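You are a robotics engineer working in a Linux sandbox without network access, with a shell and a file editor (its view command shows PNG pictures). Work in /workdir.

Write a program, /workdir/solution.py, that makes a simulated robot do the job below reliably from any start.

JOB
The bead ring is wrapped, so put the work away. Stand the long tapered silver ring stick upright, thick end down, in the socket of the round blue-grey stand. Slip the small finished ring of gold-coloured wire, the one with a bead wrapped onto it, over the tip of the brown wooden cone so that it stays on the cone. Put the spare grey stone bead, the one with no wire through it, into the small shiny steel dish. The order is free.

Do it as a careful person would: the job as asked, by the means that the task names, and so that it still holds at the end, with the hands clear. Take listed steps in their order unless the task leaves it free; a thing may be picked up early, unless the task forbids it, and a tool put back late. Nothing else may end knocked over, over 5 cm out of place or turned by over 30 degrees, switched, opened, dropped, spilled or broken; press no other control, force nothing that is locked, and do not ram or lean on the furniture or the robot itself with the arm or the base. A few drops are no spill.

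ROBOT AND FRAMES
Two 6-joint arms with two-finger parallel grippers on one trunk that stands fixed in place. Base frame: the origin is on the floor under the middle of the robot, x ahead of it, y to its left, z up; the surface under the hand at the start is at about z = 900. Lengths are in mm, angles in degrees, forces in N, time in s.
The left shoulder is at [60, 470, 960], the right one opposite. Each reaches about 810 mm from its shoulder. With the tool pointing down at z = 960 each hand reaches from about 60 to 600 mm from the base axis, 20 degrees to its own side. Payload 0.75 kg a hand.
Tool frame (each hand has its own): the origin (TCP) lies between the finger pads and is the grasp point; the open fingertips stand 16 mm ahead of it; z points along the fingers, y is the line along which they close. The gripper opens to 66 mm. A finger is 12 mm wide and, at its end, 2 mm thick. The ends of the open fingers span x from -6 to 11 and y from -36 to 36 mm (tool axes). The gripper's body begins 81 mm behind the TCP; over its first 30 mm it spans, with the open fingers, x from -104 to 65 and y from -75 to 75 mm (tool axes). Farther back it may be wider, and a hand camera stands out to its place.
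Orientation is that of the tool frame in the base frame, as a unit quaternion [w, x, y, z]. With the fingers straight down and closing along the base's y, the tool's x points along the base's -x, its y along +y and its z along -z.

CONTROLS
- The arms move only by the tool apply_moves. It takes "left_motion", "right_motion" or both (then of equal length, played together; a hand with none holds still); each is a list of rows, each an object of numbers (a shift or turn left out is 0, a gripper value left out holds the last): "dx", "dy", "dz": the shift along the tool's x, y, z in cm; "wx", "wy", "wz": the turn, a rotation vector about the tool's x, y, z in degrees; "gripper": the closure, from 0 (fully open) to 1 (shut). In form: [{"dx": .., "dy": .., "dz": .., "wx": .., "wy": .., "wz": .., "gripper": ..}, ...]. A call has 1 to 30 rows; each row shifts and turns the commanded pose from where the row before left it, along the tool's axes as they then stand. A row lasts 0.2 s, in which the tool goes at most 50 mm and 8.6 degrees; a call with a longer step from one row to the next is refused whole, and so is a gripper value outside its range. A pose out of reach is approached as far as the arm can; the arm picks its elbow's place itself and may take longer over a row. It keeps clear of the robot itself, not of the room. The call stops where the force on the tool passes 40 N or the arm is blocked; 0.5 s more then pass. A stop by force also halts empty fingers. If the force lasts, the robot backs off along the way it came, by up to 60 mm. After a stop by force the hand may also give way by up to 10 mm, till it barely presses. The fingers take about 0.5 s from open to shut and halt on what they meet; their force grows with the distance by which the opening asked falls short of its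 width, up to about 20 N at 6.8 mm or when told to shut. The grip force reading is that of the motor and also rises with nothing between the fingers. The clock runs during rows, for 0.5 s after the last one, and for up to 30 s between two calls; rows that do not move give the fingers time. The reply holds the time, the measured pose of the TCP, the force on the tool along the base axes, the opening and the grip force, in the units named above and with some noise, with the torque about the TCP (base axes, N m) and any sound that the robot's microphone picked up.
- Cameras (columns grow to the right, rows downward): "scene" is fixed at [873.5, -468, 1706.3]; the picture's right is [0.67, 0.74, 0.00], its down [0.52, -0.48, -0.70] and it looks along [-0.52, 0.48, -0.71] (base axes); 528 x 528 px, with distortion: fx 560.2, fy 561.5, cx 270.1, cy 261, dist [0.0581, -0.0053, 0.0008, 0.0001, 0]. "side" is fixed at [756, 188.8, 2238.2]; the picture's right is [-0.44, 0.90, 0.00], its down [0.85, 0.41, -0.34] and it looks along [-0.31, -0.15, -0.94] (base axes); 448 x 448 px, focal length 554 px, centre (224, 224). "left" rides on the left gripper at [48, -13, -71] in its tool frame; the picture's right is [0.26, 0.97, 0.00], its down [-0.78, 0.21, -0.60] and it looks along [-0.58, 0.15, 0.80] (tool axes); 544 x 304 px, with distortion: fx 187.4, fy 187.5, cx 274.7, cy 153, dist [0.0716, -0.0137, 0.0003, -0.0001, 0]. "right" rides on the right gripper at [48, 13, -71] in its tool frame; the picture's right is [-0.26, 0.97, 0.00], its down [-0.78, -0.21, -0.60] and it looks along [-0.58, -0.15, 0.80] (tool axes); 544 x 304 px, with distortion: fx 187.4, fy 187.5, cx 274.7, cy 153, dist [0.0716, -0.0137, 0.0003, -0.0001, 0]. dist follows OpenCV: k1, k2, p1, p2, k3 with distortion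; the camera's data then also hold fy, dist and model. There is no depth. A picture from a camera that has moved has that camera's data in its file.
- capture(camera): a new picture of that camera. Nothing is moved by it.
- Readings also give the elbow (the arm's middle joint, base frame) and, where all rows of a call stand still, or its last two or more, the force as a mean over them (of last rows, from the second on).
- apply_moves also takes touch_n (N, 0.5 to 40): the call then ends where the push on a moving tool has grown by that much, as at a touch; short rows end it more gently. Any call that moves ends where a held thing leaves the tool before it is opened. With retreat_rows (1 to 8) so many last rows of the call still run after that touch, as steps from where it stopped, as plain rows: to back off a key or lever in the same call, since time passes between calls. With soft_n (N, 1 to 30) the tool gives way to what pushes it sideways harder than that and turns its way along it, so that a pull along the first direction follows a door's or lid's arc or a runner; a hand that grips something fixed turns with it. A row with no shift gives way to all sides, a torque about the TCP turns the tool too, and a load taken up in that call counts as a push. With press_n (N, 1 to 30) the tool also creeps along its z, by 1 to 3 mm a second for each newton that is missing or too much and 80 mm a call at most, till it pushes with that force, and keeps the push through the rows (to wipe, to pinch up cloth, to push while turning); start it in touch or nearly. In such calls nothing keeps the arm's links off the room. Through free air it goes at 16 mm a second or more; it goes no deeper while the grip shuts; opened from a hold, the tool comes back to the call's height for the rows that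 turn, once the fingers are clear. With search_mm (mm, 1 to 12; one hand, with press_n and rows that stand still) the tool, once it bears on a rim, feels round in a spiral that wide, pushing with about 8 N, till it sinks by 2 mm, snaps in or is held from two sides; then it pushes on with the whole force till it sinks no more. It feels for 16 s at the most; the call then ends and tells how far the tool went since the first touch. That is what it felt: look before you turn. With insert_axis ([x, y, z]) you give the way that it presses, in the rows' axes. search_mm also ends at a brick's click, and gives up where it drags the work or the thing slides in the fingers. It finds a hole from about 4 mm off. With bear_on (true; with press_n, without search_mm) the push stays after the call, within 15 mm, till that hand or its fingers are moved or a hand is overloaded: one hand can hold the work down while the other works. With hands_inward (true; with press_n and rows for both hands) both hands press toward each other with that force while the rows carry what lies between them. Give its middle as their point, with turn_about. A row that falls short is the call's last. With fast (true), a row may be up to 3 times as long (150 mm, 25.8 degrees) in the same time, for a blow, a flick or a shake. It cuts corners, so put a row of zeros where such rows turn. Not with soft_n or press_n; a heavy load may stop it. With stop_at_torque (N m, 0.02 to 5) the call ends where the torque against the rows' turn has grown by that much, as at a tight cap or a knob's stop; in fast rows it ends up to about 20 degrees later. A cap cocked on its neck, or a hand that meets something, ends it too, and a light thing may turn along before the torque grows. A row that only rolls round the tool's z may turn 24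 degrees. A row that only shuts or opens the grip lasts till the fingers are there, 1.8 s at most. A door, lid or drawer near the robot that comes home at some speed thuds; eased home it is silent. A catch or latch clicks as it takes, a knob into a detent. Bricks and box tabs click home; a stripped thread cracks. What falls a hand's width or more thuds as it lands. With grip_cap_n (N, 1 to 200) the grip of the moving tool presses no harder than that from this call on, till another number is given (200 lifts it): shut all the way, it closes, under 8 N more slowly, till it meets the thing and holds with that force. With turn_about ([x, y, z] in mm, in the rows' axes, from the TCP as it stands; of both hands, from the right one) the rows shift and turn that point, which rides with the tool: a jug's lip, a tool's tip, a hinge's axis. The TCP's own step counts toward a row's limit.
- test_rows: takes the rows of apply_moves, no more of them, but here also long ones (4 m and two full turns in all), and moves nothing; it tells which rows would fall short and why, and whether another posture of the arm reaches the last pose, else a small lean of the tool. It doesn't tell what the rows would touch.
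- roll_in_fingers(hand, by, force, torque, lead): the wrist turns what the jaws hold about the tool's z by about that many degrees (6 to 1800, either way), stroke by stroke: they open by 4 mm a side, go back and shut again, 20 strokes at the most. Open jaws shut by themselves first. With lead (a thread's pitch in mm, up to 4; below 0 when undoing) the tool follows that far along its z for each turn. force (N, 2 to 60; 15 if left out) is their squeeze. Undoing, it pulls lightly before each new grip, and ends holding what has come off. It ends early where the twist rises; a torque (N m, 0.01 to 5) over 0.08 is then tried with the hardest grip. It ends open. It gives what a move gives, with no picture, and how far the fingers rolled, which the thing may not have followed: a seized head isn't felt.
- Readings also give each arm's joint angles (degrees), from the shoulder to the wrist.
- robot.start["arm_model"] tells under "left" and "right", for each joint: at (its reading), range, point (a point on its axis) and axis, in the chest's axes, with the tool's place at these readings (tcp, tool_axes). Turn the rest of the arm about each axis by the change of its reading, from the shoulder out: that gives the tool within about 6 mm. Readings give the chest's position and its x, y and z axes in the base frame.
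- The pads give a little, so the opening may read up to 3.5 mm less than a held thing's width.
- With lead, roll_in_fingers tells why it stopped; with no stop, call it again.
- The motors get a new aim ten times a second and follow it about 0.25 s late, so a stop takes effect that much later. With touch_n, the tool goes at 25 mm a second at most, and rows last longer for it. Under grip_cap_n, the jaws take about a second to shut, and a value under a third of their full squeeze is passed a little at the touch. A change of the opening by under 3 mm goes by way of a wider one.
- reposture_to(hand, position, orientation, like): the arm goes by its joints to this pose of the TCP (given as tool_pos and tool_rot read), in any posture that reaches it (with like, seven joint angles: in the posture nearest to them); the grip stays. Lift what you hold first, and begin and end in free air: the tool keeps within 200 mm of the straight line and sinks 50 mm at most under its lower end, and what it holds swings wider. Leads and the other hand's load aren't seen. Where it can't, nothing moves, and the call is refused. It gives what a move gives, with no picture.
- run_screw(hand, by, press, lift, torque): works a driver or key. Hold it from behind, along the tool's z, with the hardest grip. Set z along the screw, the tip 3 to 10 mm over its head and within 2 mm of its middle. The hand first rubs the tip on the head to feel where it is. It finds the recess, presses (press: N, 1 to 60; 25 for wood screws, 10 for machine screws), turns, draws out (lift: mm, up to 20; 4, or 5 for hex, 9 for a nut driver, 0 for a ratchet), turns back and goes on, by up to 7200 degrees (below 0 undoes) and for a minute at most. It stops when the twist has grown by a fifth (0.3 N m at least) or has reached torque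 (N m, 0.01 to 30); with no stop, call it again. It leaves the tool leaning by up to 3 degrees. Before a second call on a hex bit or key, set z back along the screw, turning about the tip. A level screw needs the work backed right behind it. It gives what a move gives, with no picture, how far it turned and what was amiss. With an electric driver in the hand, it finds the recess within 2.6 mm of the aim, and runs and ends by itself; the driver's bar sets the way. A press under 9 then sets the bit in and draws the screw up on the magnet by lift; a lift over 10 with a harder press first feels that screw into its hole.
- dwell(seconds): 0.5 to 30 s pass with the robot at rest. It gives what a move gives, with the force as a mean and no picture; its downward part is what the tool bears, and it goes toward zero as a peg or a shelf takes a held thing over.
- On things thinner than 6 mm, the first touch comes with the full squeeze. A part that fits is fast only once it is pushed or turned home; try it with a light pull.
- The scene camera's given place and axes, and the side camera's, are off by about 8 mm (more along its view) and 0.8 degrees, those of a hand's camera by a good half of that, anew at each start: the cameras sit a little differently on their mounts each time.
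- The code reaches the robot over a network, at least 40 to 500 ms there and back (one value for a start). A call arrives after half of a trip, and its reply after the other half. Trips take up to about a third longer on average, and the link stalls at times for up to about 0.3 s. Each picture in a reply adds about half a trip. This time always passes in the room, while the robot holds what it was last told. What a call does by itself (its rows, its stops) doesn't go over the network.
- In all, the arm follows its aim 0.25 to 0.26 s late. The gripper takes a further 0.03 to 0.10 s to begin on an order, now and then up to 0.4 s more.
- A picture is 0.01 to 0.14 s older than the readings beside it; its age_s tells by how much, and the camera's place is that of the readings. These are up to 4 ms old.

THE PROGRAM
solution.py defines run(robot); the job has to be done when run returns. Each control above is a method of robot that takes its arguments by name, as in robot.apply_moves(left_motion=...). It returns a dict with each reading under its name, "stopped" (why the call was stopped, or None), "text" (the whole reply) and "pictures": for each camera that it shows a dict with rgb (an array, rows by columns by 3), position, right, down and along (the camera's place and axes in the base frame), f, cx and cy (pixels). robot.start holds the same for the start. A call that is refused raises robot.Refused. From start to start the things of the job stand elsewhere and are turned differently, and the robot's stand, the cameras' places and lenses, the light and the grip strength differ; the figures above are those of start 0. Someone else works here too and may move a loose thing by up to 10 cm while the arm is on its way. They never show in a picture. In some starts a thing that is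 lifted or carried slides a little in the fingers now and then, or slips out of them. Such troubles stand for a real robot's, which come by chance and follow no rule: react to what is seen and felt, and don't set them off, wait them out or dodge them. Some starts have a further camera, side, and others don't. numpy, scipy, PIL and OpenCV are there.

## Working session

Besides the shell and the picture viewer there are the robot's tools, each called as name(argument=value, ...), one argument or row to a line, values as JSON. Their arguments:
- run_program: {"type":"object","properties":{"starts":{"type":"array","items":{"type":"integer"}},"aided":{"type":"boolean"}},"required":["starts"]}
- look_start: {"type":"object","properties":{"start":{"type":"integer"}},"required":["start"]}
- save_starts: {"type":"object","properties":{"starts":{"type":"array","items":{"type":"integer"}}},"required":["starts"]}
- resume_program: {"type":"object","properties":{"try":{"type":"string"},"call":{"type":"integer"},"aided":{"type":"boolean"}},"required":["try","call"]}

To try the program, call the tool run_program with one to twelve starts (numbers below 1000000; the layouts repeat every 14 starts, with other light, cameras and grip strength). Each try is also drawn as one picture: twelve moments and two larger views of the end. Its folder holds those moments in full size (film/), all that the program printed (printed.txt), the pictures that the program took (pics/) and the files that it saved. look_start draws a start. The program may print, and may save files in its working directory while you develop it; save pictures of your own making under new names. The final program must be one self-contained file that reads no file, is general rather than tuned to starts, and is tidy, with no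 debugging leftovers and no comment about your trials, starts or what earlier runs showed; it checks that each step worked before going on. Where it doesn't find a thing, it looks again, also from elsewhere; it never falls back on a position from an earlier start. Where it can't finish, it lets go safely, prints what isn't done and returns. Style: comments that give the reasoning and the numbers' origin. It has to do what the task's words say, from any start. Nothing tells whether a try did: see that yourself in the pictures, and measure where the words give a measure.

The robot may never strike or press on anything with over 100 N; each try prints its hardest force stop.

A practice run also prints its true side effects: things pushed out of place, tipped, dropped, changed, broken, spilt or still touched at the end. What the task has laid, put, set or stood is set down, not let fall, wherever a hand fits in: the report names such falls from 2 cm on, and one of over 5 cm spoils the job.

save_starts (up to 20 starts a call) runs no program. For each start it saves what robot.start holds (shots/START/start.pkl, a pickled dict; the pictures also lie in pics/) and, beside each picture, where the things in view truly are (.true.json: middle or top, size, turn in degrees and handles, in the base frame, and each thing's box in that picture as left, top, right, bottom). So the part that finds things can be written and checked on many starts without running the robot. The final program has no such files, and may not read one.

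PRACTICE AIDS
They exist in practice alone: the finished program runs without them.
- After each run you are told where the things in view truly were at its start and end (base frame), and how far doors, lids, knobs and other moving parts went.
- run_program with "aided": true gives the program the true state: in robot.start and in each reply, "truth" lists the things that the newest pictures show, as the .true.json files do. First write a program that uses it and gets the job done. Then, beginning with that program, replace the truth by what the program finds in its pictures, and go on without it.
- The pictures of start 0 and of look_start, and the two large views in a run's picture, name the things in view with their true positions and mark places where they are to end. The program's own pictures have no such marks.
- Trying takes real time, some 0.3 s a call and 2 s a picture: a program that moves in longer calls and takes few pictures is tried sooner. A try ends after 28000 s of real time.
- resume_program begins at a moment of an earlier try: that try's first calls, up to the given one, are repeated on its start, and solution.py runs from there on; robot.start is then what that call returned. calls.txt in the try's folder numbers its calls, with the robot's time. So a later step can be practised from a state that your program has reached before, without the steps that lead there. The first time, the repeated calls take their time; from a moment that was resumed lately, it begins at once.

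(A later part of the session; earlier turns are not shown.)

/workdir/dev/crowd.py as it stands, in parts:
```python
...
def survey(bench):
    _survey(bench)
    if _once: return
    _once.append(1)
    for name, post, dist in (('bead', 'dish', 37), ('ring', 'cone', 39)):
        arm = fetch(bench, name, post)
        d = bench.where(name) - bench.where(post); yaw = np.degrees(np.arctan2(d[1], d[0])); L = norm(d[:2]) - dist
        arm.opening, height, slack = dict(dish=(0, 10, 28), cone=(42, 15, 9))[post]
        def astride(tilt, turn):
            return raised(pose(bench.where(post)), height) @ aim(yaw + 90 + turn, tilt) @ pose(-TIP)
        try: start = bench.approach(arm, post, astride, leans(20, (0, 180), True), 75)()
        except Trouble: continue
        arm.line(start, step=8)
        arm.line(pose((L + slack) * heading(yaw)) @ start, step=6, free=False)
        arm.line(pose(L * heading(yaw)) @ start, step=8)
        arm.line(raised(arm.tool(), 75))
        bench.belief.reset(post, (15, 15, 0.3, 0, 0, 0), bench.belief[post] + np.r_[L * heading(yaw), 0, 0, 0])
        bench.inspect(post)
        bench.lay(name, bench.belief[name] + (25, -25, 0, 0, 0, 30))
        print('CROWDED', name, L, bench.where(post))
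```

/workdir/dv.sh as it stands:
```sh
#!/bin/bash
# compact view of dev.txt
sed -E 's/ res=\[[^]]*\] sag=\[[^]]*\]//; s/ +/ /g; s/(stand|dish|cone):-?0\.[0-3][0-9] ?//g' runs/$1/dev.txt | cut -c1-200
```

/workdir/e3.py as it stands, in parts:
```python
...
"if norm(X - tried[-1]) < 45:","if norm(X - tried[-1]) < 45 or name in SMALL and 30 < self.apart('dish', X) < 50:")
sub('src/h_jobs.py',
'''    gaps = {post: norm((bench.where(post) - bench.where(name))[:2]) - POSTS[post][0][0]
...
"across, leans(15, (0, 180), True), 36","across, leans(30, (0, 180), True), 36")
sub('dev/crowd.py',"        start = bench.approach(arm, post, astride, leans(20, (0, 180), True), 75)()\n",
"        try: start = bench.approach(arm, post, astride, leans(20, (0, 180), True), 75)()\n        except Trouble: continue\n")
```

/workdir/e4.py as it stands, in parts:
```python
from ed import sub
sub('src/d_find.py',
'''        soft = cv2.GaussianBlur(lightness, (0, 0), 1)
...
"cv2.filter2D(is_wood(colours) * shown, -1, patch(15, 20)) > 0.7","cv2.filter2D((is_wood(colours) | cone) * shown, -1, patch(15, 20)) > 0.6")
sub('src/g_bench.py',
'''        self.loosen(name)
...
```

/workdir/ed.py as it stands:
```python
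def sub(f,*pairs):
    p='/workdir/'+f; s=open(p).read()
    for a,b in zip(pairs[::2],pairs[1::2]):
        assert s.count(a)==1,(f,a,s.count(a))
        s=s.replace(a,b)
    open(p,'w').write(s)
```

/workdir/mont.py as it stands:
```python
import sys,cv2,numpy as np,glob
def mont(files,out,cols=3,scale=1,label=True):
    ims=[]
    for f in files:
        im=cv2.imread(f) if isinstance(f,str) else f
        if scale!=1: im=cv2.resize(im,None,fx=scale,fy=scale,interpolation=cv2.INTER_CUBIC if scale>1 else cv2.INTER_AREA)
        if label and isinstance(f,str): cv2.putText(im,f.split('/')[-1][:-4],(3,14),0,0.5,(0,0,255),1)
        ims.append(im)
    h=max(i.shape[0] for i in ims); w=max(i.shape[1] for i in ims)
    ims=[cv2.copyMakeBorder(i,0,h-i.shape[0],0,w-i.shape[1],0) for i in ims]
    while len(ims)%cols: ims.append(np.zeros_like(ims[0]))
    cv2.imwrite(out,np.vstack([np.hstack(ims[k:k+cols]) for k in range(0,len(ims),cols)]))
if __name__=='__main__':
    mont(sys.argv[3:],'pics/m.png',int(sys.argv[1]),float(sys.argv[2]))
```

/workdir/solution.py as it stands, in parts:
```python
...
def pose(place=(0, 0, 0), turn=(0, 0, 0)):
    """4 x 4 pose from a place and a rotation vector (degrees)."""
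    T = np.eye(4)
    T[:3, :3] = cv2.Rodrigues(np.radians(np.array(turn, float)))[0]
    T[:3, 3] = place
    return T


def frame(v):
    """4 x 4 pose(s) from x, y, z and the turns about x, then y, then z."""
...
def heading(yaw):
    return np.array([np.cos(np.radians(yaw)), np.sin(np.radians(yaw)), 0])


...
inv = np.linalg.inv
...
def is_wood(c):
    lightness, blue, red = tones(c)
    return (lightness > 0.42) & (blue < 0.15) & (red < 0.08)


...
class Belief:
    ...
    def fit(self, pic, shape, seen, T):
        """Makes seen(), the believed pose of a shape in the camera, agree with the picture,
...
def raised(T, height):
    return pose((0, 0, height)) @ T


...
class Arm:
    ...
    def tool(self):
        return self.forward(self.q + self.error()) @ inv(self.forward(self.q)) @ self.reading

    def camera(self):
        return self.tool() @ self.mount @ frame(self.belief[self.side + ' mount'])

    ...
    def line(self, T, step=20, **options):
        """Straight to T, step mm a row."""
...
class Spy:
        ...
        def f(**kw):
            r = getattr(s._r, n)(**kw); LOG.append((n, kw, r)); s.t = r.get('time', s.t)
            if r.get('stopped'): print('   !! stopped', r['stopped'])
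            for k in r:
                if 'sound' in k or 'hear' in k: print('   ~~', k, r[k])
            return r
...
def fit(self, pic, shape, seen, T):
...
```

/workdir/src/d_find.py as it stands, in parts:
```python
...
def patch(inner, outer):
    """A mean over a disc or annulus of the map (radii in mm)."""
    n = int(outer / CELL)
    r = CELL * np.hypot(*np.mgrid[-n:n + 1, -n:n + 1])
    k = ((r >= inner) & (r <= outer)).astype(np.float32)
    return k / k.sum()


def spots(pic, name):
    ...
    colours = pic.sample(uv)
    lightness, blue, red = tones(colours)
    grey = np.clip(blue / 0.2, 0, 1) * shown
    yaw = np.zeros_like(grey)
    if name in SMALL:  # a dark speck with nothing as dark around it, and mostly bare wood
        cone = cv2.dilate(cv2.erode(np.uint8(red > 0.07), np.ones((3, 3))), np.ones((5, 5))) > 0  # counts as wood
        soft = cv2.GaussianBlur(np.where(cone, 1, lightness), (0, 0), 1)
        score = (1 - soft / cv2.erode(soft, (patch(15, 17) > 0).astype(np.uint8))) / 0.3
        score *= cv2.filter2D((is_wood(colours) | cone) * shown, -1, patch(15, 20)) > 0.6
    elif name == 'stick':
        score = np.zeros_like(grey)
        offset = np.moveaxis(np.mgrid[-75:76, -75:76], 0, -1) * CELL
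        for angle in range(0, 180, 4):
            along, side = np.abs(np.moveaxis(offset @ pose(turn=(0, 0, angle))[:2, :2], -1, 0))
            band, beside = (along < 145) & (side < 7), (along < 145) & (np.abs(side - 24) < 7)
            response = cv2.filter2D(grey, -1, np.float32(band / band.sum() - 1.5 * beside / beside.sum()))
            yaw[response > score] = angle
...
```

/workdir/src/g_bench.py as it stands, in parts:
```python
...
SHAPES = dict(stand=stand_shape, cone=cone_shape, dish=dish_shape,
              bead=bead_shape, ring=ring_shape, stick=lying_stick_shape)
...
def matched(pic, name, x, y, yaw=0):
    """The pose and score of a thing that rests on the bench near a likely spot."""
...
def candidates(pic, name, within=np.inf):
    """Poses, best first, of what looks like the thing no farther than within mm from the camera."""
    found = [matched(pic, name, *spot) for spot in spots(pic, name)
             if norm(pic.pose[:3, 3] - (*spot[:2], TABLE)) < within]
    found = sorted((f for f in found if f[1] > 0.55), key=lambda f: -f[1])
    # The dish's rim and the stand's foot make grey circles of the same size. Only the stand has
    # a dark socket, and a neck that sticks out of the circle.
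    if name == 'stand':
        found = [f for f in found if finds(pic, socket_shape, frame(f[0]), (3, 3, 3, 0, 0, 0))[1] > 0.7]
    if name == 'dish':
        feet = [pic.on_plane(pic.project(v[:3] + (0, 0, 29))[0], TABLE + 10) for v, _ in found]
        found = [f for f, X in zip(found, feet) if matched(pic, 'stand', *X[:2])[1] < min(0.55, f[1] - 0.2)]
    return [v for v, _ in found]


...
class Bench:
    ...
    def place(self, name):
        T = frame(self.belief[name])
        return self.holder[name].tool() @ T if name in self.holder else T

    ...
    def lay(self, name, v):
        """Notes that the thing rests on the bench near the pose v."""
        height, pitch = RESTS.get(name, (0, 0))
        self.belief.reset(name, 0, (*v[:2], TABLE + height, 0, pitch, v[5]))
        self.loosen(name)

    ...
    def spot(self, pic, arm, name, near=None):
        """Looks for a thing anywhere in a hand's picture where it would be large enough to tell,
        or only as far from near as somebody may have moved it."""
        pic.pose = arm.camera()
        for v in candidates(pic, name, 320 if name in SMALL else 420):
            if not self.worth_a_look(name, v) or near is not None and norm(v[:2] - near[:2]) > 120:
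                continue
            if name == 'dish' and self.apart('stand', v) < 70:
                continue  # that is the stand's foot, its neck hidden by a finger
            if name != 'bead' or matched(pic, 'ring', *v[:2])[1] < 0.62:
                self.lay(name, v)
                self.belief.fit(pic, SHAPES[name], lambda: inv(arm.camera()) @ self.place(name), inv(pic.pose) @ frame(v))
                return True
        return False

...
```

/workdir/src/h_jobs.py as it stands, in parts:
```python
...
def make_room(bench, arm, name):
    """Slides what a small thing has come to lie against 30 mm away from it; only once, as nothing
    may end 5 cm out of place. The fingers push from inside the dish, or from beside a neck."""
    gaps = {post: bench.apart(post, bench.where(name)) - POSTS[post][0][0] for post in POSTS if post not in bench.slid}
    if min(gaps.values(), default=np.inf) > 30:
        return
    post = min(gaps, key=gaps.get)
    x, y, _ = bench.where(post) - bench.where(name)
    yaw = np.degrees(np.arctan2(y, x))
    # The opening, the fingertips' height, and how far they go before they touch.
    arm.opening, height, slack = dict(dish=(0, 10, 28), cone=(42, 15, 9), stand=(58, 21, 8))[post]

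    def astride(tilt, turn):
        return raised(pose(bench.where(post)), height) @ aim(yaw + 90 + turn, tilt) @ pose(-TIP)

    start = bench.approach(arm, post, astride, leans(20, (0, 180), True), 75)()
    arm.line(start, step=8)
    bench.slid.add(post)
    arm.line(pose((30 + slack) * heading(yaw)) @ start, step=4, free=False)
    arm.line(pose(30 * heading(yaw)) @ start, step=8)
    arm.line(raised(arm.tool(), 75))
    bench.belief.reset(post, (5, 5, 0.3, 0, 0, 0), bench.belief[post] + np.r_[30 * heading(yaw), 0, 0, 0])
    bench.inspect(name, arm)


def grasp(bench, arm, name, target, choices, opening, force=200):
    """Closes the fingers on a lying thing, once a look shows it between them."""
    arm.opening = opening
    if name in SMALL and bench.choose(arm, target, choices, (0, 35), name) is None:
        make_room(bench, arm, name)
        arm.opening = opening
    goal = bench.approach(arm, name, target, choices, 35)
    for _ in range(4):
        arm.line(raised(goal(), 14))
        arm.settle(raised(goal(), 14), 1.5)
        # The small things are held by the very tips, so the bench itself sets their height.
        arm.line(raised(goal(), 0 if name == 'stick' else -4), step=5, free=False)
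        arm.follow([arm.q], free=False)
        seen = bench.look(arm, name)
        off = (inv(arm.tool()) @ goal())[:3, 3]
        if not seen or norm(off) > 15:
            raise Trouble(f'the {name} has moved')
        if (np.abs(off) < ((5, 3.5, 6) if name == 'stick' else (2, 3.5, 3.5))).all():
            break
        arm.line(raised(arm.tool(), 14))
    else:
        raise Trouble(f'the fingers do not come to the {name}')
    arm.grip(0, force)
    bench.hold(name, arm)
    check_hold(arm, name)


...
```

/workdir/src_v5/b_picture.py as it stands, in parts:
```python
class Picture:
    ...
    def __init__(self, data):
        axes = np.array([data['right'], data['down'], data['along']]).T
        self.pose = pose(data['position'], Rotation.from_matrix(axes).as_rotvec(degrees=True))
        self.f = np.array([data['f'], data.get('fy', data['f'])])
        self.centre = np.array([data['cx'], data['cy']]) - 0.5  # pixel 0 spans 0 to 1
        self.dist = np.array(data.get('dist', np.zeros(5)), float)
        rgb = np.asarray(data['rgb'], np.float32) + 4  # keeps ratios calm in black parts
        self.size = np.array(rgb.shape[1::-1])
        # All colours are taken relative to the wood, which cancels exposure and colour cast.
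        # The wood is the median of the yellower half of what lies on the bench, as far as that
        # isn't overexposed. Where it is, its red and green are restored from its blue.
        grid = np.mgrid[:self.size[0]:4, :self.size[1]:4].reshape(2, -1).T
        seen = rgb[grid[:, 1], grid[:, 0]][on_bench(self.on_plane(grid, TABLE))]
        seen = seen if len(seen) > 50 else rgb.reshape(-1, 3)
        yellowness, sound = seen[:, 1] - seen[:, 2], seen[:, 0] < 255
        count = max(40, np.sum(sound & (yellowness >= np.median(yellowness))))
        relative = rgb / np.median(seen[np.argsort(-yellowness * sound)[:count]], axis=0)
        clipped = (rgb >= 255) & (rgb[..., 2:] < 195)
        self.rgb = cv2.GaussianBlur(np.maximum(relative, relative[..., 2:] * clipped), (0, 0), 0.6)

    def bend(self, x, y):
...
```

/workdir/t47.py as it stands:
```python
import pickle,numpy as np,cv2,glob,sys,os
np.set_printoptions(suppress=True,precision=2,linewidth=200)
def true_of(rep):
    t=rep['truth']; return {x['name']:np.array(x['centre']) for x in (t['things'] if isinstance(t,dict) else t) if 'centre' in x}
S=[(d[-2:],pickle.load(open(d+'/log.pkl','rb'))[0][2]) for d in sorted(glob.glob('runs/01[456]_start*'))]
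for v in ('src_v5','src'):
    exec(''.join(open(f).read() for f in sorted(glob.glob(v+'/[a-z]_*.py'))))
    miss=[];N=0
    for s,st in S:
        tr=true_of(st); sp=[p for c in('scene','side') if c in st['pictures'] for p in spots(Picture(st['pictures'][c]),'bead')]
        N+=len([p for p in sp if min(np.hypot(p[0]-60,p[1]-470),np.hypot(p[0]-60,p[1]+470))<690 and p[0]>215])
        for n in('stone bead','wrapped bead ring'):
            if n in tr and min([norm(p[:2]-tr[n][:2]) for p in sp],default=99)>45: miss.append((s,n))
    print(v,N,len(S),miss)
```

run_program(
  starts=[50,52,53,54,55,56],
  aided=true,
)

```text
start 50: the program ran to its end; ended at 451 s after 155 calls; force stops 0; side effects: weigh dish was pushed out of place; picture: runs/018_start50/film.png
truly, at the start (base frame, mm): stone bead middle [270.0, -311.0, 903.0], turned -52.0 degrees; weighing dish middle [427.0, -350.0, 915.0], turned 38.0 degrees; wrapped bead ring middle [268.0, 71.0, 904.0], turned -129.0 degrees; ring cone middle [470.0, 54.0, 939.0], turned -41.0 degrees; ring stick middle [645.0, -211.0, 910.0], turned -90.0 degrees; ring stick stand socket top [360.0, -70.0, 912.0], turned -90.0 degrees; ring stick stand middle [360.0, -70.0, 930.0], turned -90.0 degrees; rawhide mallet middle [563.0, 541.0, 919.0], turned 86.0 degrees; steel bench block middle [630.0, 350.0, 909.0], turned -82.0 degrees
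truly, at the end (base frame, mm): stone bead middle [334.0, -330.0, 907.0], turned -155.0 degrees; weighing dish middle [335.0, -331.0, 915.0], turned 29.0 degrees; wrapped bead ring middle [467.0, 56.0, 943.0], turned 136.0 degrees; ring cone middle [470.0, 54.0, 939.0], turned -41.0 degrees; ring stick middle [360.0, -70.0, 1057.0], turned -45.0 degrees; ring stick stand socket top [360.0, -70.0, 912.0], turned -90.0 degrees; rawhide mallet middle [563.0, 541.0, 919.0], turned 86.0 degrees; steel bench block middle [630.0, 350.0, 909.0], turned -82.0 degrees
truly, parts that move: wire nippers handle turns from 20 (shut) to 0 (open) degrees: 20 at the start, 20 to 20 on the way, 20 at the end

start 52: the program ran to its end; ended at 592 s after 191 calls; force stops 0; side effects: ring cone was pushed out of place; weigh dish was pushed out of place; picture: runs/018_start52/film.png
truly, at the start (base frame, mm): stone bead middle [360.0, -69.0, 903.0], turned -169.0 degrees; weighing dish middle [460.0, -332.0, 915.0], turned -102.0 degrees; wrapped bead ring middle [245.0, 267.0, 904.0], turned 84.0 degrees; ring cone middle [465.0, 120.0, 939.0], turned -98.0 degrees; ring stick middle [645.0, -61.0, 910.0], turned -90.0 degrees; ring stick stand socket top [360.0, 80.0, 912.0], turned -90.0 degrees; ring stick stand middle [360.0, 80.0, 930.0], turned -90.0 degrees; wire tail middle [221.0, 279.0, 901.0], turned 85.0 degrees
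truly, at the end (base frame, mm): stone bead middle [383.0, -144.0, 907.0], turned 135.0 degrees; weighing dish middle [385.0, -142.0, 915.0], turned -103.0 degrees; wrapped bead ring middle [301.0, 231.0, 943.0], turned 129.0 degrees; ring cone middle [303.0, 228.0, 939.0], turned -94.0 degrees; ring stick middle [360.0, 81.0, 1057.0], turned -37.0 degrees; ring stick stand socket top [360.0, 80.0, 912.0], turned -90.0 degrees; steel bench block middle [630.0, 500.0, 909.0], turned -82.0 degrees; measuring drawer middle [456.0, -595.0, 767.0], slid to 0.0 (shut 0.0, open 340.0); rawhide mallet middle [563.0, 691.0, 919.0], turned 86.0 degrees
truly, parts that move: measuring drawer slides from 0 (shut) to 340 (open) mm: 0 at the start, 0 to 0 on the way, 0 at the end; wire nippers handle turns from 20 (shut) to 0 (open) degrees: 20 at the start, 20 to 20 on the way, 20 at the end; chain-nose pliers handle turns from 34 (shut) to 0 (open) degrees: 34 at the start, 34 to 34 on the way, 34 at the end; green ring box lid turns from 0 (shut) to 95 (open) degrees: -0 at the start, -0 to -0 on the way, -0 at the end; pliers drawer slides from 0 (shut) to 340 (open) mm: 0 at the start, 0 to 0 on the way, 0 at the end

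start 53: the program ran to its end; ended at 954 s after 321 calls; force stops 0; side effects: none; picture: runs/018_start53/film.png
truly, at the start (base frame, mm): stone bead middle [374.0, -233.0, 903.0], turned -137.0 degrees; weighing dish middle [305.0, -228.0, 915.0], turned -8.0 degrees; wrapped bead ring middle [262.0, 201.0, 904.0], turned 58.0 degrees; ring cone middle [481.0, 54.0, 939.0], turned 80.0 degrees; ring stick middle [645.0, -111.0, 910.0], turned -90.0 degrees; ring stick stand socket top [360.0, 30.0, 912.0], turned -90.0 degrees; ring stick stand middle [360.0, 30.0, 930.0], turned -90.0 degrees
truly, at the end (base frame, mm): stone bead middle [375.0, -233.0, 903.0], turned -135.0 degrees; weighing dish middle [337.0, -229.0, 915.0], turned -9.0 degrees; wrapped bead ring middle [478.0, 56.0, 942.0], turned 143.0 degrees; ring cone middle [481.0, 54.0, 939.0], turned 80.0 degrees; ring stick middle [360.0, 30.0, 1057.0], turned -39.0 degrees; ring stick stand socket top [360.0, 30.0, 912.0], turned -90.0 degrees; steel bench block middle [630.0, 450.0, 909.0], turned -82.0 degrees; rawhide mallet middle [563.0, 641.0, 919.0], turned 86.0 degrees; measuring drawer middle [456.0, -645.0, 767.0], slid to 0.0 (shut 0.0, open 340.0)
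truly, parts that move: wire nippers handle turns from 20 (shut) to 0 (open) degrees: 20 at the start, 20 to 20 on the way, 20 at the end; measuring drawer slides from 0 (shut) to 340 (open) mm: 0 at the start, 0 to 0 on the way, 0 at the end; finishing drawer slides from 0 (shut) to 340 (open) mm: 0 at the start, 0 to 0 on the way, 0 at the end; chain-nose pliers handle turns from 34 (shut) to 0 (open) degrees: 34 at the start, 34 to 34 on the way, 34 at the end; green ring box lid turns from 0 (shut) to 95 (open) degrees: -0 at the start, -0 to -0 on the way, -0 at the end; rings drawer slides from 0 (shut) to 340 (open) mm: 0 at the start, 0 to 0 on the way, 0 at the end; pliers drawer slides from 0 (shut) to 340 (open) mm: 0 at the start, 0 to 0 on the way, 0 at the end
Trouble: the bead is nowhere to be seen
Trouble: the bead is nowhere to be seen
Trouble: the bead is nowhere to be seen
Trouble: the bead is nowhere to be seen
Trouble: the bead is nowhere to be seen
Not done, or not seen to be: the bead into the dish

start 54: the program ran to its end; ended at 559 s after 185 calls; force stops 0; side effects: weigh dish was pushed out of place; ring cone was pushed out of place; picture: runs/018_start54/film.png
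truly, at the start (base frame, mm): stone bead middle [372.0, -311.0, 903.0], turned 133.0 degrees; weighing dish middle [458.0, -371.0, 915.0], turned -45.0 degrees; wrapped bead ring middle [300.0, 126.0, 904.0], turned 132.0 degrees; ring cone middle [423.0, 220.0, 939.0], turned -25.0 degrees; ring stick middle [645.0, -161.0, 910.0], turned -90.0 degrees; ring stick stand socket top [360.0, -20.0, 912.0], turned -90.0 degrees; ring stick stand middle [360.0, -20.0, 930.0], turned -90.0 degrees
truly, at the end (base frame, mm): stone bead middle [412.0, -339.0, 907.0], turned -157.0 degrees; weighing dish middle [411.0, -338.0, 915.0], turned -46.0 degrees; wrapped bead ring middle [351.0, 171.0, 942.0], turned 135.0 degrees; ring cone middle [354.0, 169.0, 939.0], turned -23.0 degrees; ring stick middle [360.0, -20.0, 1057.0], turned -41.0 degrees; ring stick stand socket top [360.0, -20.0, 912.0], turned -90.0 degrees; rawhide mallet middle [563.0, 591.0, 919.0], turned 86.0 degrees; steel bench block middle [630.0, 400.0, 909.0], turned -82.0 degrees
truly, parts that move: rings drawer slides from 0 (shut) to 340 (open) mm: 0 at the start, 0 to 0 on the way, 0 at the end; green ring box lid turns from 0 (shut) to 95 (open) degrees: -0 at the start, -0 to -0 on the way, -0 at the end; chain-nose pliers handle turns from 34 (shut) to 0 (open) degrees: 34 at the start, 34 to 34 on the way, 34 at the end; wire nippers handle turns from 20 (shut) to 0 (open) degrees: 20 at the start, 20 to 20 on the way, 20 at the end; measuring drawer slides from 0 (shut) to 340 (open) mm: 0 at the start, 0 to 0 on the way, 0 at the end

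start 55: the program ran to its end; ended at 943 s after 324 calls; force stops 0; side effects: weigh dish was pushed out of place; ring cone was pushed out of place; picture: runs/018_start55/film.png
truly, at the start (base frame, mm): stone bead middle [285.0, -99.0, 903.0], turned -45.0 degrees; weighing dish middle [329.0, -239.0, 915.0], turned 71.0 degrees; wrapped bead ring middle [282.0, 14.0, 904.0], turned -162.0 degrees; ring cone middle [416.0, 153.0, 939.0], turned -112.0 degrees; ring stick middle [645.0, -111.0, 910.0], turned -90.0 degrees; ring stick stand socket top [360.0, 30.0, 912.0], turned -90.0 degrees; ring stick stand middle [360.0, 30.0, 930.0], turned -90.0 degrees
truly, at the end (base frame, mm): stone bead middle [299.0, -149.0, 907.0], turned -71.0 degrees; weighing dish middle [300.0, -147.0, 915.0], turned 68.0 degrees; wrapped bead ring middle [329.0, 104.0, 943.0], turned 128.0 degrees; ring cone middle [332.0, 102.0, 939.0], turned -108.0 degrees; ring stick middle [360.0, 30.0, 1057.0], turned -38.0 degrees; ring stick stand socket top [360.0, 30.0, 912.0], turned -90.0 degrees; steel bench block middle [630.0, 450.0, 909.0], turned -82.0 degrees; wire tail middle [304.0, 96.0, 937.0], turned 127.0 degrees; measuring drawer middle [456.0, -645.0, 767.0], slid to 0.0 (shut 0.0, open 340.0)
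truly, parts that move: wire nippers handle turns from 20 (shut) to 0 (open) degrees: 20 at the start, 20 to 20 on the way, 20 at the end; rings drawer slides from 0 (shut) to 340 (open) mm: 0 at the start, 0 to 0 on the way, 0 at the end; green ring box lid turns from 0 (shut) to 95 (open) degrees: -0 at the start, -0 to -0 on the way, -0 at the end; measuring drawer slides from 0 (shut) to 340 (open) mm: 0 at the start, 0 to 0 on the way, 0 at the end
Trouble: the bead is not in the fingers
Trouble: the left arm cannot get at the bead
Trouble: the left arm cannot get at the bead

start 56: the program ran to its end; ended at 748 s after 238 calls; force stops 0; side effects: ring cone was pushed out of place; weigh dish was pushed out of place; picture: runs/018_start56/film.png
truly, at the start (base frame, mm): stone bead middle [255.0, -116.0, 903.0], turned -6.0 degrees; weighing dish middle [457.0, -153.0, 915.0], turned 130.0 degrees; wrapped bead ring middle [317.0, 301.0, 904.0], turned -1.0 degrees; ring cone middle [420.0, 323.0, 939.0], turned -112.0 degrees; ring stick middle [645.0, 39.0, 910.0], turned -90.0 degrees; ring stick stand socket top [360.0, 180.0, 912.0], turned -90.0 degrees; ring stick stand middle [360.0, 180.0, 930.0], turned -90.0 degrees
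truly, at the end (base frame, mm): weighing dish middle [302.0, -129.0, 915.0], turned 129.0 degrees; wrapped bead ring middle [351.0, 310.0, 942.0], turned 149.0 degrees; ring cone middle [354.0, 309.0, 939.0], turned -113.0 degrees; ring stick middle [360.0, 179.0, 1057.0], turned -132.0 degrees; ring stick stand socket top [360.0, 180.0, 912.0], turned -90.0 degrees; ring stick stand middle [360.0, 180.0, 930.0], turned -90.0 degrees; bench brush middle [641.0, -512.0, 907.0], turned 5.0 degrees
truly, parts that move: measuring drawer slides from 0 (shut) to 340 (open) mm: 0 at the start, 0 to 0 on the way, 0 at the end; chain-nose pliers handle turns from 34 (shut) to 0 (open) degrees: 34 at the start, 34 to 34 on the way, 34 at the end; wire nippers handle turns from 20 (shut) to 0 (open) degrees: 20 at the start, 20 to 20 on the way, 20 at the end
Trouble: the right arm cannot get at the bead
Trouble: the right arm cannot get at the bead
Trouble: the right arm cannot get at the bead
```

```bash
cd /workdir; for s in 55 56; do echo == $s; ./dv.sh 018_start$s | awk '/CROWDED ring/{f=1} f' | grep -E "Trouble|GRIP|make_room|'bead',\) ok|FINDS" | head -44 | cut -c1-170; done
```

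```text
== 55
 LOOK 55 l ('bead',) ok 1.7s stand:0.87 [m0 d0.8 n96 r0.26] cone:0.71 [m0 d0.4 n65 r0.34] dish:0.60 bead*:0.57 ring*:0.60 [m0 d1.3 n22 r0.45]
 LOOK 57 l ('bead',) ok 1.6s stand:0.74 [m0 d0.2 n79 r0.19] cone:0.89 [m0 d0.1 n72 r0.23] dish:0.99 [m12 d3.3 n72 r0.61] bead:0.69 [m2 d0.8 n26 r0.65]
 LOOK 60 r ('bead',) ok 2.2s stand:0.45 dish:0.71 [m2 d3.5 n60 r0.45] bead:0.44 bead*:0.98 ring*:0.56 [m0 d0.2 n40 r0.19]
 LOOK 63 r ('bead',) ok 3.2s stand:0.43 dish:0.42 dish:0.44 bead:0.81 [m1 d1.2 n40 r0.19]
 LOOK 67 r ('bead',) ok 2.7s dish:0.45 bead:0.76 [m1 d1.4 n40 r0.43]
 68 r GRIP (0, 6) gap=0.1 gf=0.1 tip=[281.2 -98.2 906.7]
Trouble: the bead is not in the fingers
 FINDS [ 21.95 21.01 0. 0. 0. -42.07] 0.42
 LOOK 94 l ('bead',) ok 3.5s stand:0.95 [m0 d0.4 n97 r0.21] cone:0.91 [m0 d0.3 n63 r0.27] dish:0.83 stand:0.95 bead*:0.75 ring*:0.60 [m0 d1.4 n28 r0.59]
 LOOK 113 r ('bead',) ok 3.6s dish:0.73 [m1 d1.5 n58 r0.32] bead*:0.72 ring*:0.48 [m0 d0.4 n37 r0.99]
 LOOK 134 l ('bead',) ok 0.7s bead*:0.81 bead*:0.60 ring*:0.47 [m0 d1.5 n32 r0.72]
 LOOK 136 l ('bead',) ok 0.4s bead:0.57 [m1 d2.4 n24 r0.46]
 LOOK 161 l ('bead',) ok 0.6s bead*:0.66 ring*:0.42 [m2 d0.7 n26 r0.54]
 LOOK 163 l ('bead',) ok 1.0s bead:-0.65 bead*:0.90 bead*:0.93 ring*:0.52 [m1 d1.1 n40 r0.62]
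 LOOK 165 l ('bead',) ok 0.3s bead:0.53 [m23 d13.5 n23 r0.48]
Trouble: the left arm cannot get at the bead
 FINDS [ 22.57 20.01 0. 0. 0. -42.11] 0.43
 LOOK 184 l ('bead',) ok 0.4s bead:0.66 [m1 d8.4 n26 r0.51]
Trouble: the left arm cannot get at the bead
 FINDS [ 23.78 18.58 0. 0. 0. -49.45] 0.42
 LOOK 203 l ('bead',) ok 1.2s bead:0.14 bead*:0.72 ring*:0.41 [m0 d1.0 n30 r0.76]
 LOOK 205 l ('bead',) ok 0.6s bead:0.73 [m7 d11.8 n28 r0.54]
 LOOK 224 l ('bead',) ok 2.6s stand:0.82 [m0 d0.5 n86 r0.20] cone:0.90 [m0 d0.1 n70 r0.22] dish:0.63 bead*:0.86 bead*:0.53 ring*:0.46 [m0 d0.2 n40 r0.21]
 LOOK 226 l ('bead',) ok 0.8s dish:0.99 [m1 d2.0 n72 r0.52] bead:0.80 [m2 d1.3 n40 r0.18]
 LOOK 232 l ('bead',) ok 1.0s dish:1.00 [m0 d0.8 n72 r0.43] bead:0.63 [m1 d0.2 n40 r0.40]
233 l GRIP (0, 6) gap=10.8 gf=9.6 tip=[ 286.3 -102.8 902.6]
239 l GRIP (24.7,) gap=24.7 gf=0.0 tip=[ 296.1 -148. 910.3]
 FINDS [-1.12 -2.96 0. 0. 0. -6.11] 0.89
255 l GRIP (0, 10) gap=20.0 gf=9.1 tip=[284.8 13.4 898.9]
264 l GRIP (36.0,) gap=36.0 gf=0.1 tip=[330.9 98.8 948. ]
 FINDS [ -1.22 0.45 2.81 0. 0. 127.15] 0.65
 FINDS [ 0.01 0.59 -2.36 -6.25 2.67 0. ] 0.51
280 r GRIP (0, 200) gap=24.7 gf=23.8 tip=[ 533.4 -107.6 906.3]
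284 r GRIP (52.7,) gap=52.6 gf=0.1 tip=[ 415.7 -173.6 912.6]
293 r GRIP (0, 200) gap=21.8 gf=24.1 tip=[ 485.9 -173.8 907.2]
318 r GRIP (66,) gap=66.0 gf=0.1 tip=[ 363.5 34.7 1023.1]
 FINDS [-2.53 -1.83 -2.06 0. -0.59 0.71] 0.82
== 56
 FINDS [4.38 3. 2.16 0. 0. 0. ] 0.14
 LOOK 71 l ('bead',) ok 1.0s dish:0.98 [m1 d2.7 n72 r0.50] bead*:0.68 [m0 d0.2 n36 r0.22]
 75 r t=265 line<make_room to=[ 291. -128. 926.] err=[-1.3 3.1 2.1] f=[3. 6. 2.] gap=0.1
 76 r t=270 line<make_room to=[ 348. -138. 926.] err=[-2.3 -0.2 -0.9] f=[-5. -4. 0.] gap=0.1
 77 r t=273 line<make_room to=[ 321. -133. 926.] err=[ 2.2 -0.8 -2.5] f=[9. 9. 2.] gap=0.1
 78 r t=276 line<make_room to=[ 323. -134. 999.] err=[-0.6 -0. -5.4] f=[ 2. 5. -1.] gap=0.1
 LOOK 80 r ('bead',) ok 0.8s dish:0.84 [m15 d22.2 n66 r0.36] bead:0.67 [m5 d4.4 n33 r0.24]
Trouble: the right arm cannot get at the bead
 FINDS [ 20.29 20.2 0. 0. 0. -25.96] 0.46
 LOOK 99 r ('bead',) ok 0.8s dish:0.87 [m1 d1.3 n65 r0.38] bead:0.66 [m0 d1.0 n31 r0.26]
Trouble: the right arm cannot get at the bead
 FINDS [ 22.54 18.65 0. 0. 0. -40.79] 0.46
 LOOK 118 r ('bead',) ok 0.9s dish:0.86 [m1 d1.3 n66 r0.40] bead:0.63 [m2 d1.5 n31 r0.63]
Trouble: the right arm cannot get at the bead
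 FINDS [ 20.19 19.51 0. 0. 0. -17.06] 0.46
 LOOK 137 r ('bead',) ok 0.7s dish:0.87 [m1 d1.4 n66 r0.38] bead:0.58 [m0 d2.5 n30 r0.48]
 LOOK 139 r ('bead',) ok 0.5s dish:0.63 bead:0.54 [m3 d3.3 n28 r0.59]
 LOOK 144 r ('bead',) ok 0.5s dish:0.57 bead:0.55 [m4 d2.6 n30 r0.92]
145 r GRIP (0, 6) gap=10.9 gf=8.8 tip=[ 252.8 -122.4 905.4]
151 r GRIP (24.8,) gap=24.7 gf=0.1 tip=[ 301.4 -133.6 908.5]
 FINDS [ 1.01 -0.59 0. 0. 0. 70.46] 0.97
165 l GRIP (0, 10) gap=19.8 gf=9.0 tip=[311.4 297.8 901.2]
178 l GRIP (35.8,) gap=35.9 gf=0.1 tip=[352.5 305.5 949.2]
 FINDS [ 0.47 0.49 -1.91 0. 0. 150.84] 0.44
 FINDS [-0.02 1.14 -4.31 -4.2 10.81 0. ] 0.24
193 l GRIP (0, 200) gap=25.0 gf=23.0 tip=[535.2 32.2 913.2]
197 l GRIP (53.0,) gap=52.8 gf=0.2 tip=[334.3 87.7 915.8]
207 l GRIP (0, 200) gap=21.9 gf=23.4 tip=[412.2 91.5 903.4]
231 l GRIP (66,) gap=65.7 gf=0.0 tip=[ 361.2 175. 1024.2]
 FINDS [-1.2 0.05 -0.43 0. -1.08 -0.91] 0.8
```

```bash
cd /workdir; ./dv.sh 018_start56 | sed -n '/^ 6[89]\|^ 7[0-9]/,/Trouble/p' | head -16 | cut -c1-150; ./dv.sh 018_start55 | sed -n '/^ 59 /,/Trouble/p' | cut -c1-150; timeout 100 python3 mont.py 3 0.5 runs/018_start56/o0{71,74,80}.jpg runs/018_start55/o0{60,67,94}.jpg runs/018_start55/o{113,136,165}.jpg
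```

```text
 69 r t=240 travel<park to=[ 300. -470. 1150.] err=[-0.5 -4.1 -1.3] f=[-3. -1. -6.] gap=65.8
 70 l t=246 travel<view to=[ 244. 14. 1030.] err=[-3.1 -4.3 -2.6] f=[-4. 13. -8.] gap=65.9
 LOOK 71 l ('bead',) ok 1.0s dish:0.98 [m1 d2.7 n72 r0.50] bead*:0.68 [m0 d0.2 n36 r0.22]
 72 l t=254 travel<park to=[ 300. 470. 1149.] err=[-1.7 0.2 1.2] f=[1. 0. 1.] gap=65.9
 73 r t=259 travel<approach to=[ 291. -128. 1001.] err=[-1.4 0.6 3.9] f=[3. 5. 2.] gap=0.1
 LOOK 74 r ('dish',) ok 1.3s dish:0.64 [m0 d0.5 n55 r0.43]
 75 r t=265 line<make_room to=[ 291. -128. 926.] err=[-1.3 3.1 2.1] f=[3. 6. 2.] gap=0.1
 76 r t=270 line<make_room to=[ 348. -138. 926.] err=[-2.3 -0.2 -0.9] f=[-5. -4. 0.] gap=0.1
 77 r t=273 line<make_room to=[ 321. -133. 926.] err=[ 2.2 -0.8 -2.5] f=[9. 9. 2.] gap=0.1
 78 r t=276 line<make_room to=[ 323. -134. 999.] err=[-0.6 -0. -5.4] f=[ 2. 5. -1.] gap=0.1
 79 r t=279 travel<view to=[ 245. -136. 1030.] err=[-1.5 -0.6 1.1] f=[-2. -1. -6.] gap=65.9
 LOOK 80 r ('bead',) ok 0.8s dish:0.84 [m15 d22.2 n66 r0.36] bead:0.67 [m5 d4.4 n33 r0.24]
Trouble: the right arm cannot get at the bead
 59 r t=216 travel<approach to=[270. 5. 951.] err=[-3.2 3.3 -0.3] f=[-0. -2. 0.] gap=31.7
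 LOOK 60 r ('bead',) ok 2.2s stand:0.45 dish:0.71 [m2 d3.5 n60 r0.45] bead:0.44 bead*:0.98 ring*:0.56 [m0 d0.2 n40 r0.19]
 62 r t=227 travel<approach to=[280. -92. 952.] err=[-1.6 1.4 -6.9] f=[ 8. 18. 2.] gap=31.7
 LOOK 63 r ('bead',) ok 3.2s stand:0.43 dish:0.42 dish:0.44 bead:0.81 [m1 d1.2 n40 r0.19]
 64 r t=233 line<grasp to=[280. -91. 930.] err=[ 0.5 0.3 -2.7] f=[ 2. 4. -3.] gap=31.7
 65 r t=235 line<grasp to=[280. -91. 912.] err=[0.1 0.7 6.1] f=[ 1. -3. -1.] gap=31.7
 66 r t=237 grasp<take_bead to=[280. -90. 919.] err=[-1. -0.9 0.8] f=[ 1. 1. -3.] gap=31.7
 LOOK 67 r ('bead',) ok 2.7s dish:0.45 bead:0.76 [m1 d1.4 n40 r0.43]
 68 r GRIP (0, 6) gap=0.1 gf=0.1 tip=[281.2 -98.2 906.7]
Trouble: the bead is not in the fingers
```

View /workdir/pics/m.png

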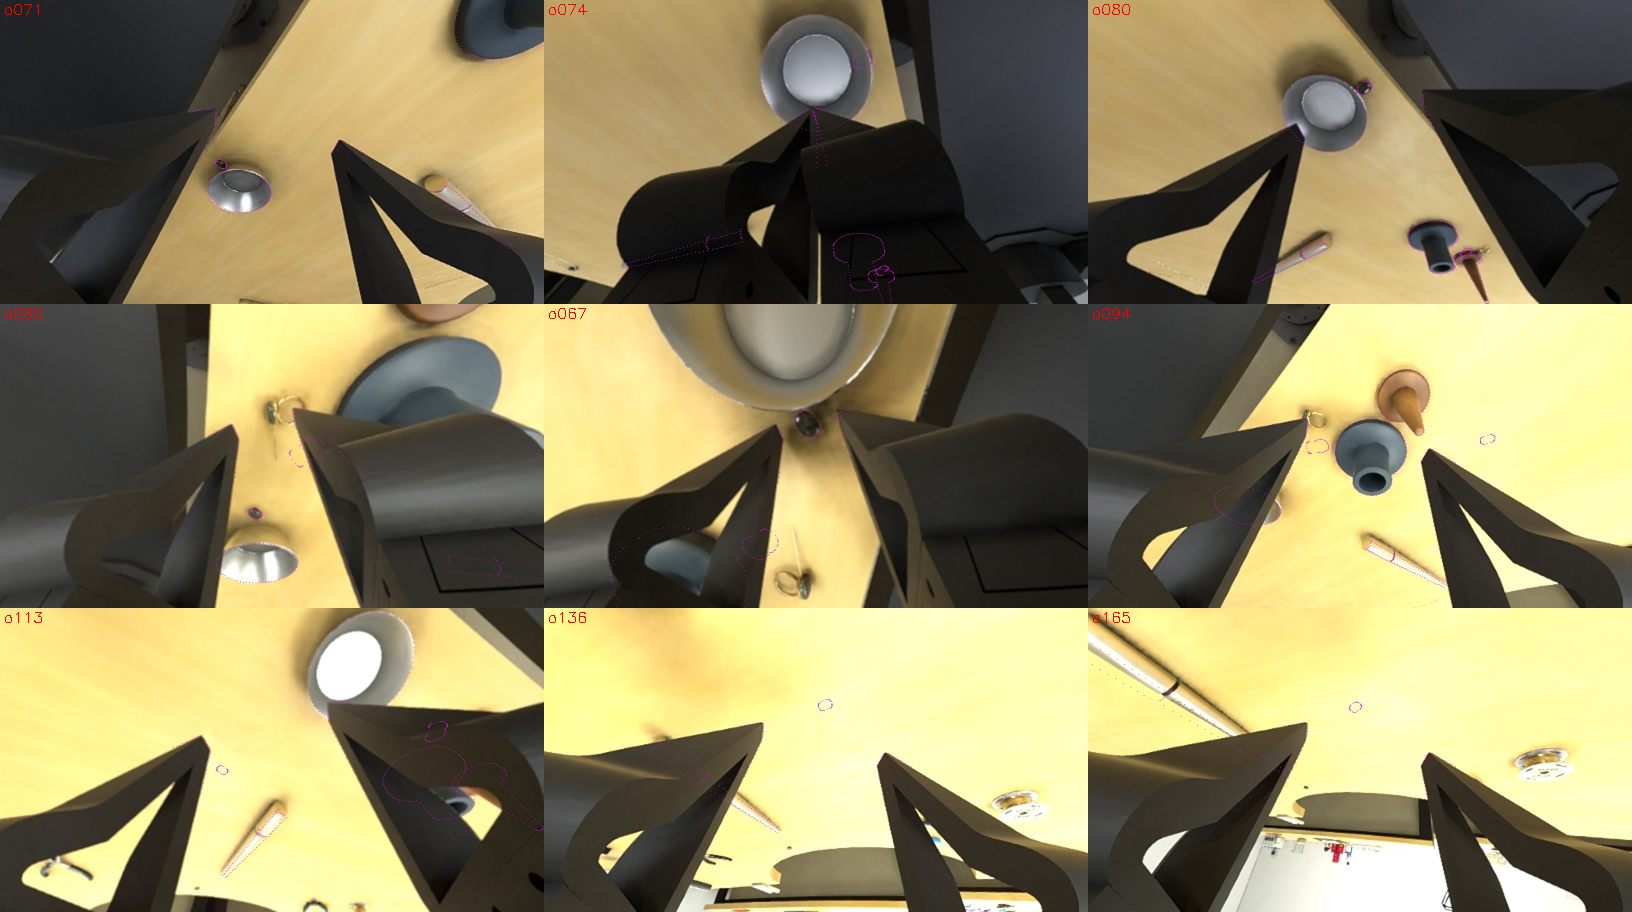

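```bash
cd /workdir; cat > e5.py <<'E'
from ed import sub
sub('src/b_picture.py',
'''        clipped = (rgb >= 255) & (rgb[..., 2:] < 195)
        self.rgb = cv2.GaussianBlur(np.maximum(relative, relative[..., 2:] * clipped), (0, 0), 0.6)
''','''        share = (rgb >= 255) * np.clip((235 - rgb[..., 2:]) / 60, 0, 1)  # white highlights stay white
        self.rgb = cv2.GaussianBlur(relative + share * np.maximum(relative[..., 2:] - relative, 0), (0, 0), 0.6)
''')
sub('src/d_find.py',
"        score *= cv2.filter2D((is_wood(colours) | cone) * shown, -1, patch(15, 20)) > 0.6",
"        score *= (soft < 0.9) & (cv2.filter2D((is_wood(colours) | cone) * shown, -1, patch(15, 20)) > 0.6)")
sub('src/g_bench.py',
'''    return [v for v, _ in found]
''','''    if name == 'bead':  # the ring has just such a stone, but its wire shows too
        found = [f for f in found if matched(pic, 'ring', *f[0][:2])[1] < min(0.62, f[1] - 0.1)]
    return [v for v, _ in found]
''',
'''            if name != 'bead' or matched(pic, 'ring', *v[:2])[1] < 0.62:
                self.lay(name, v)
                self.belief.fit(pic, SHAPES[name], lambda: inv(arm.camera()) @ self.place(name), inv(pic.pose) @ frame(v))
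                return True
''','''            self.lay(name, v)
            self.belief.fit(pic, SHAPES[name], lambda: inv(arm.camera()) @ self.place(name), inv(pic.pose) @ frame(v))
            return True
''')
sub('src/h_jobs.py',
'''    arm.line(pose(30 * heading(yaw)) @ start, step=8)
    arm.line(raised(arm.tool(), 75))
''','''    arm.line(raised(pose(30 * heading(yaw)) @ start, 75), step=8)
''',
"dish=(0, 10, 28)","dish=(0, 12, 29)",
'''    for _ in range(4):
        arm.line(raised(goal(), 14))''','''    for beyond in (4, 6, 8, 8):
        arm.line(raised(goal(), 14))''',
"0 if name == 'stick' else -4), step=5","0 if name == 'stick' else -beyond), step=5",
'''        off = (inv(arm.tool()) @ goal())[:3, 3]
''','''        off = np.r_[(inv(arm.tool()) @ goal())[:2, 3], (arm.tool() - goal())[2, 3]]
''',
"else (2, 3.5, 3.5))","else (2, 3.5, 3))")
sub('dev/crowd.py',"dish=(0, 10, 28)","dish=(0, 12, 29)",
'''        arm.line(pose(L * heading(yaw)) @ start, step=8)
        arm.line(raised(arm.tool(), 75))
''','''        arm.line(raised(pose(L * heading(yaw)) @ start, 75), step=8)
''')
E
python3 e5.py; sed -i "s/for v in ('src_v5','src')/for v in ('src',)/" t47.py; timeout 300 python3 t47.py; grep -h "GRIP (0, 6)\|GRIP (0, 10)" runs/01[456]_start*/dev.txt | sed -E 's/.*GRIP \(0, ([0-9]+)\).* ([0-9.]+) *\]/\1 \2/' | sort -k2 -n | awk '{printf "%s:%s ", $1,$2}'; ./build.sh dev; cat dev/crowd.py >> solution.py; python3 -m py_compile solution.py
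```

```text
src 260 32 []
10:898.5 10:898.9 10:899.1 10:899.2 10:899.2 10:899.3 10:899.3 6:899.3 10:899.4 10:899.4 10:899.5 10:899.5 10:899.5 10:899.7 6:899.7 6:899.7 6:899.7 10:899.8 10:899.9 10:899.9 10:900. 6:900. 6:900. 6:900. 10:900.1 10:900.3 10:900.3 10:900.3 6:900.3 6:900.3 6:900.3 6:900.3 10:900.4 10:900.4 10:900.4 6:900.4 6:900.4 6:900.4 6:900.4 10:900.6 6:900.6 10:900.7 10:900.7 10:900.8 6:900.8 6:900.9 6:900.9 6:900.9 10:901. 6:901. 6:901. 6:901. 10:901.1 6:901.1 6:901.1 6:901.2 6:901.3 10:901.4 6:901.5 10:901.6 6:901.9 10:902.3 6:902.4 6:902.5 6:902.6 1533 solution.py
```

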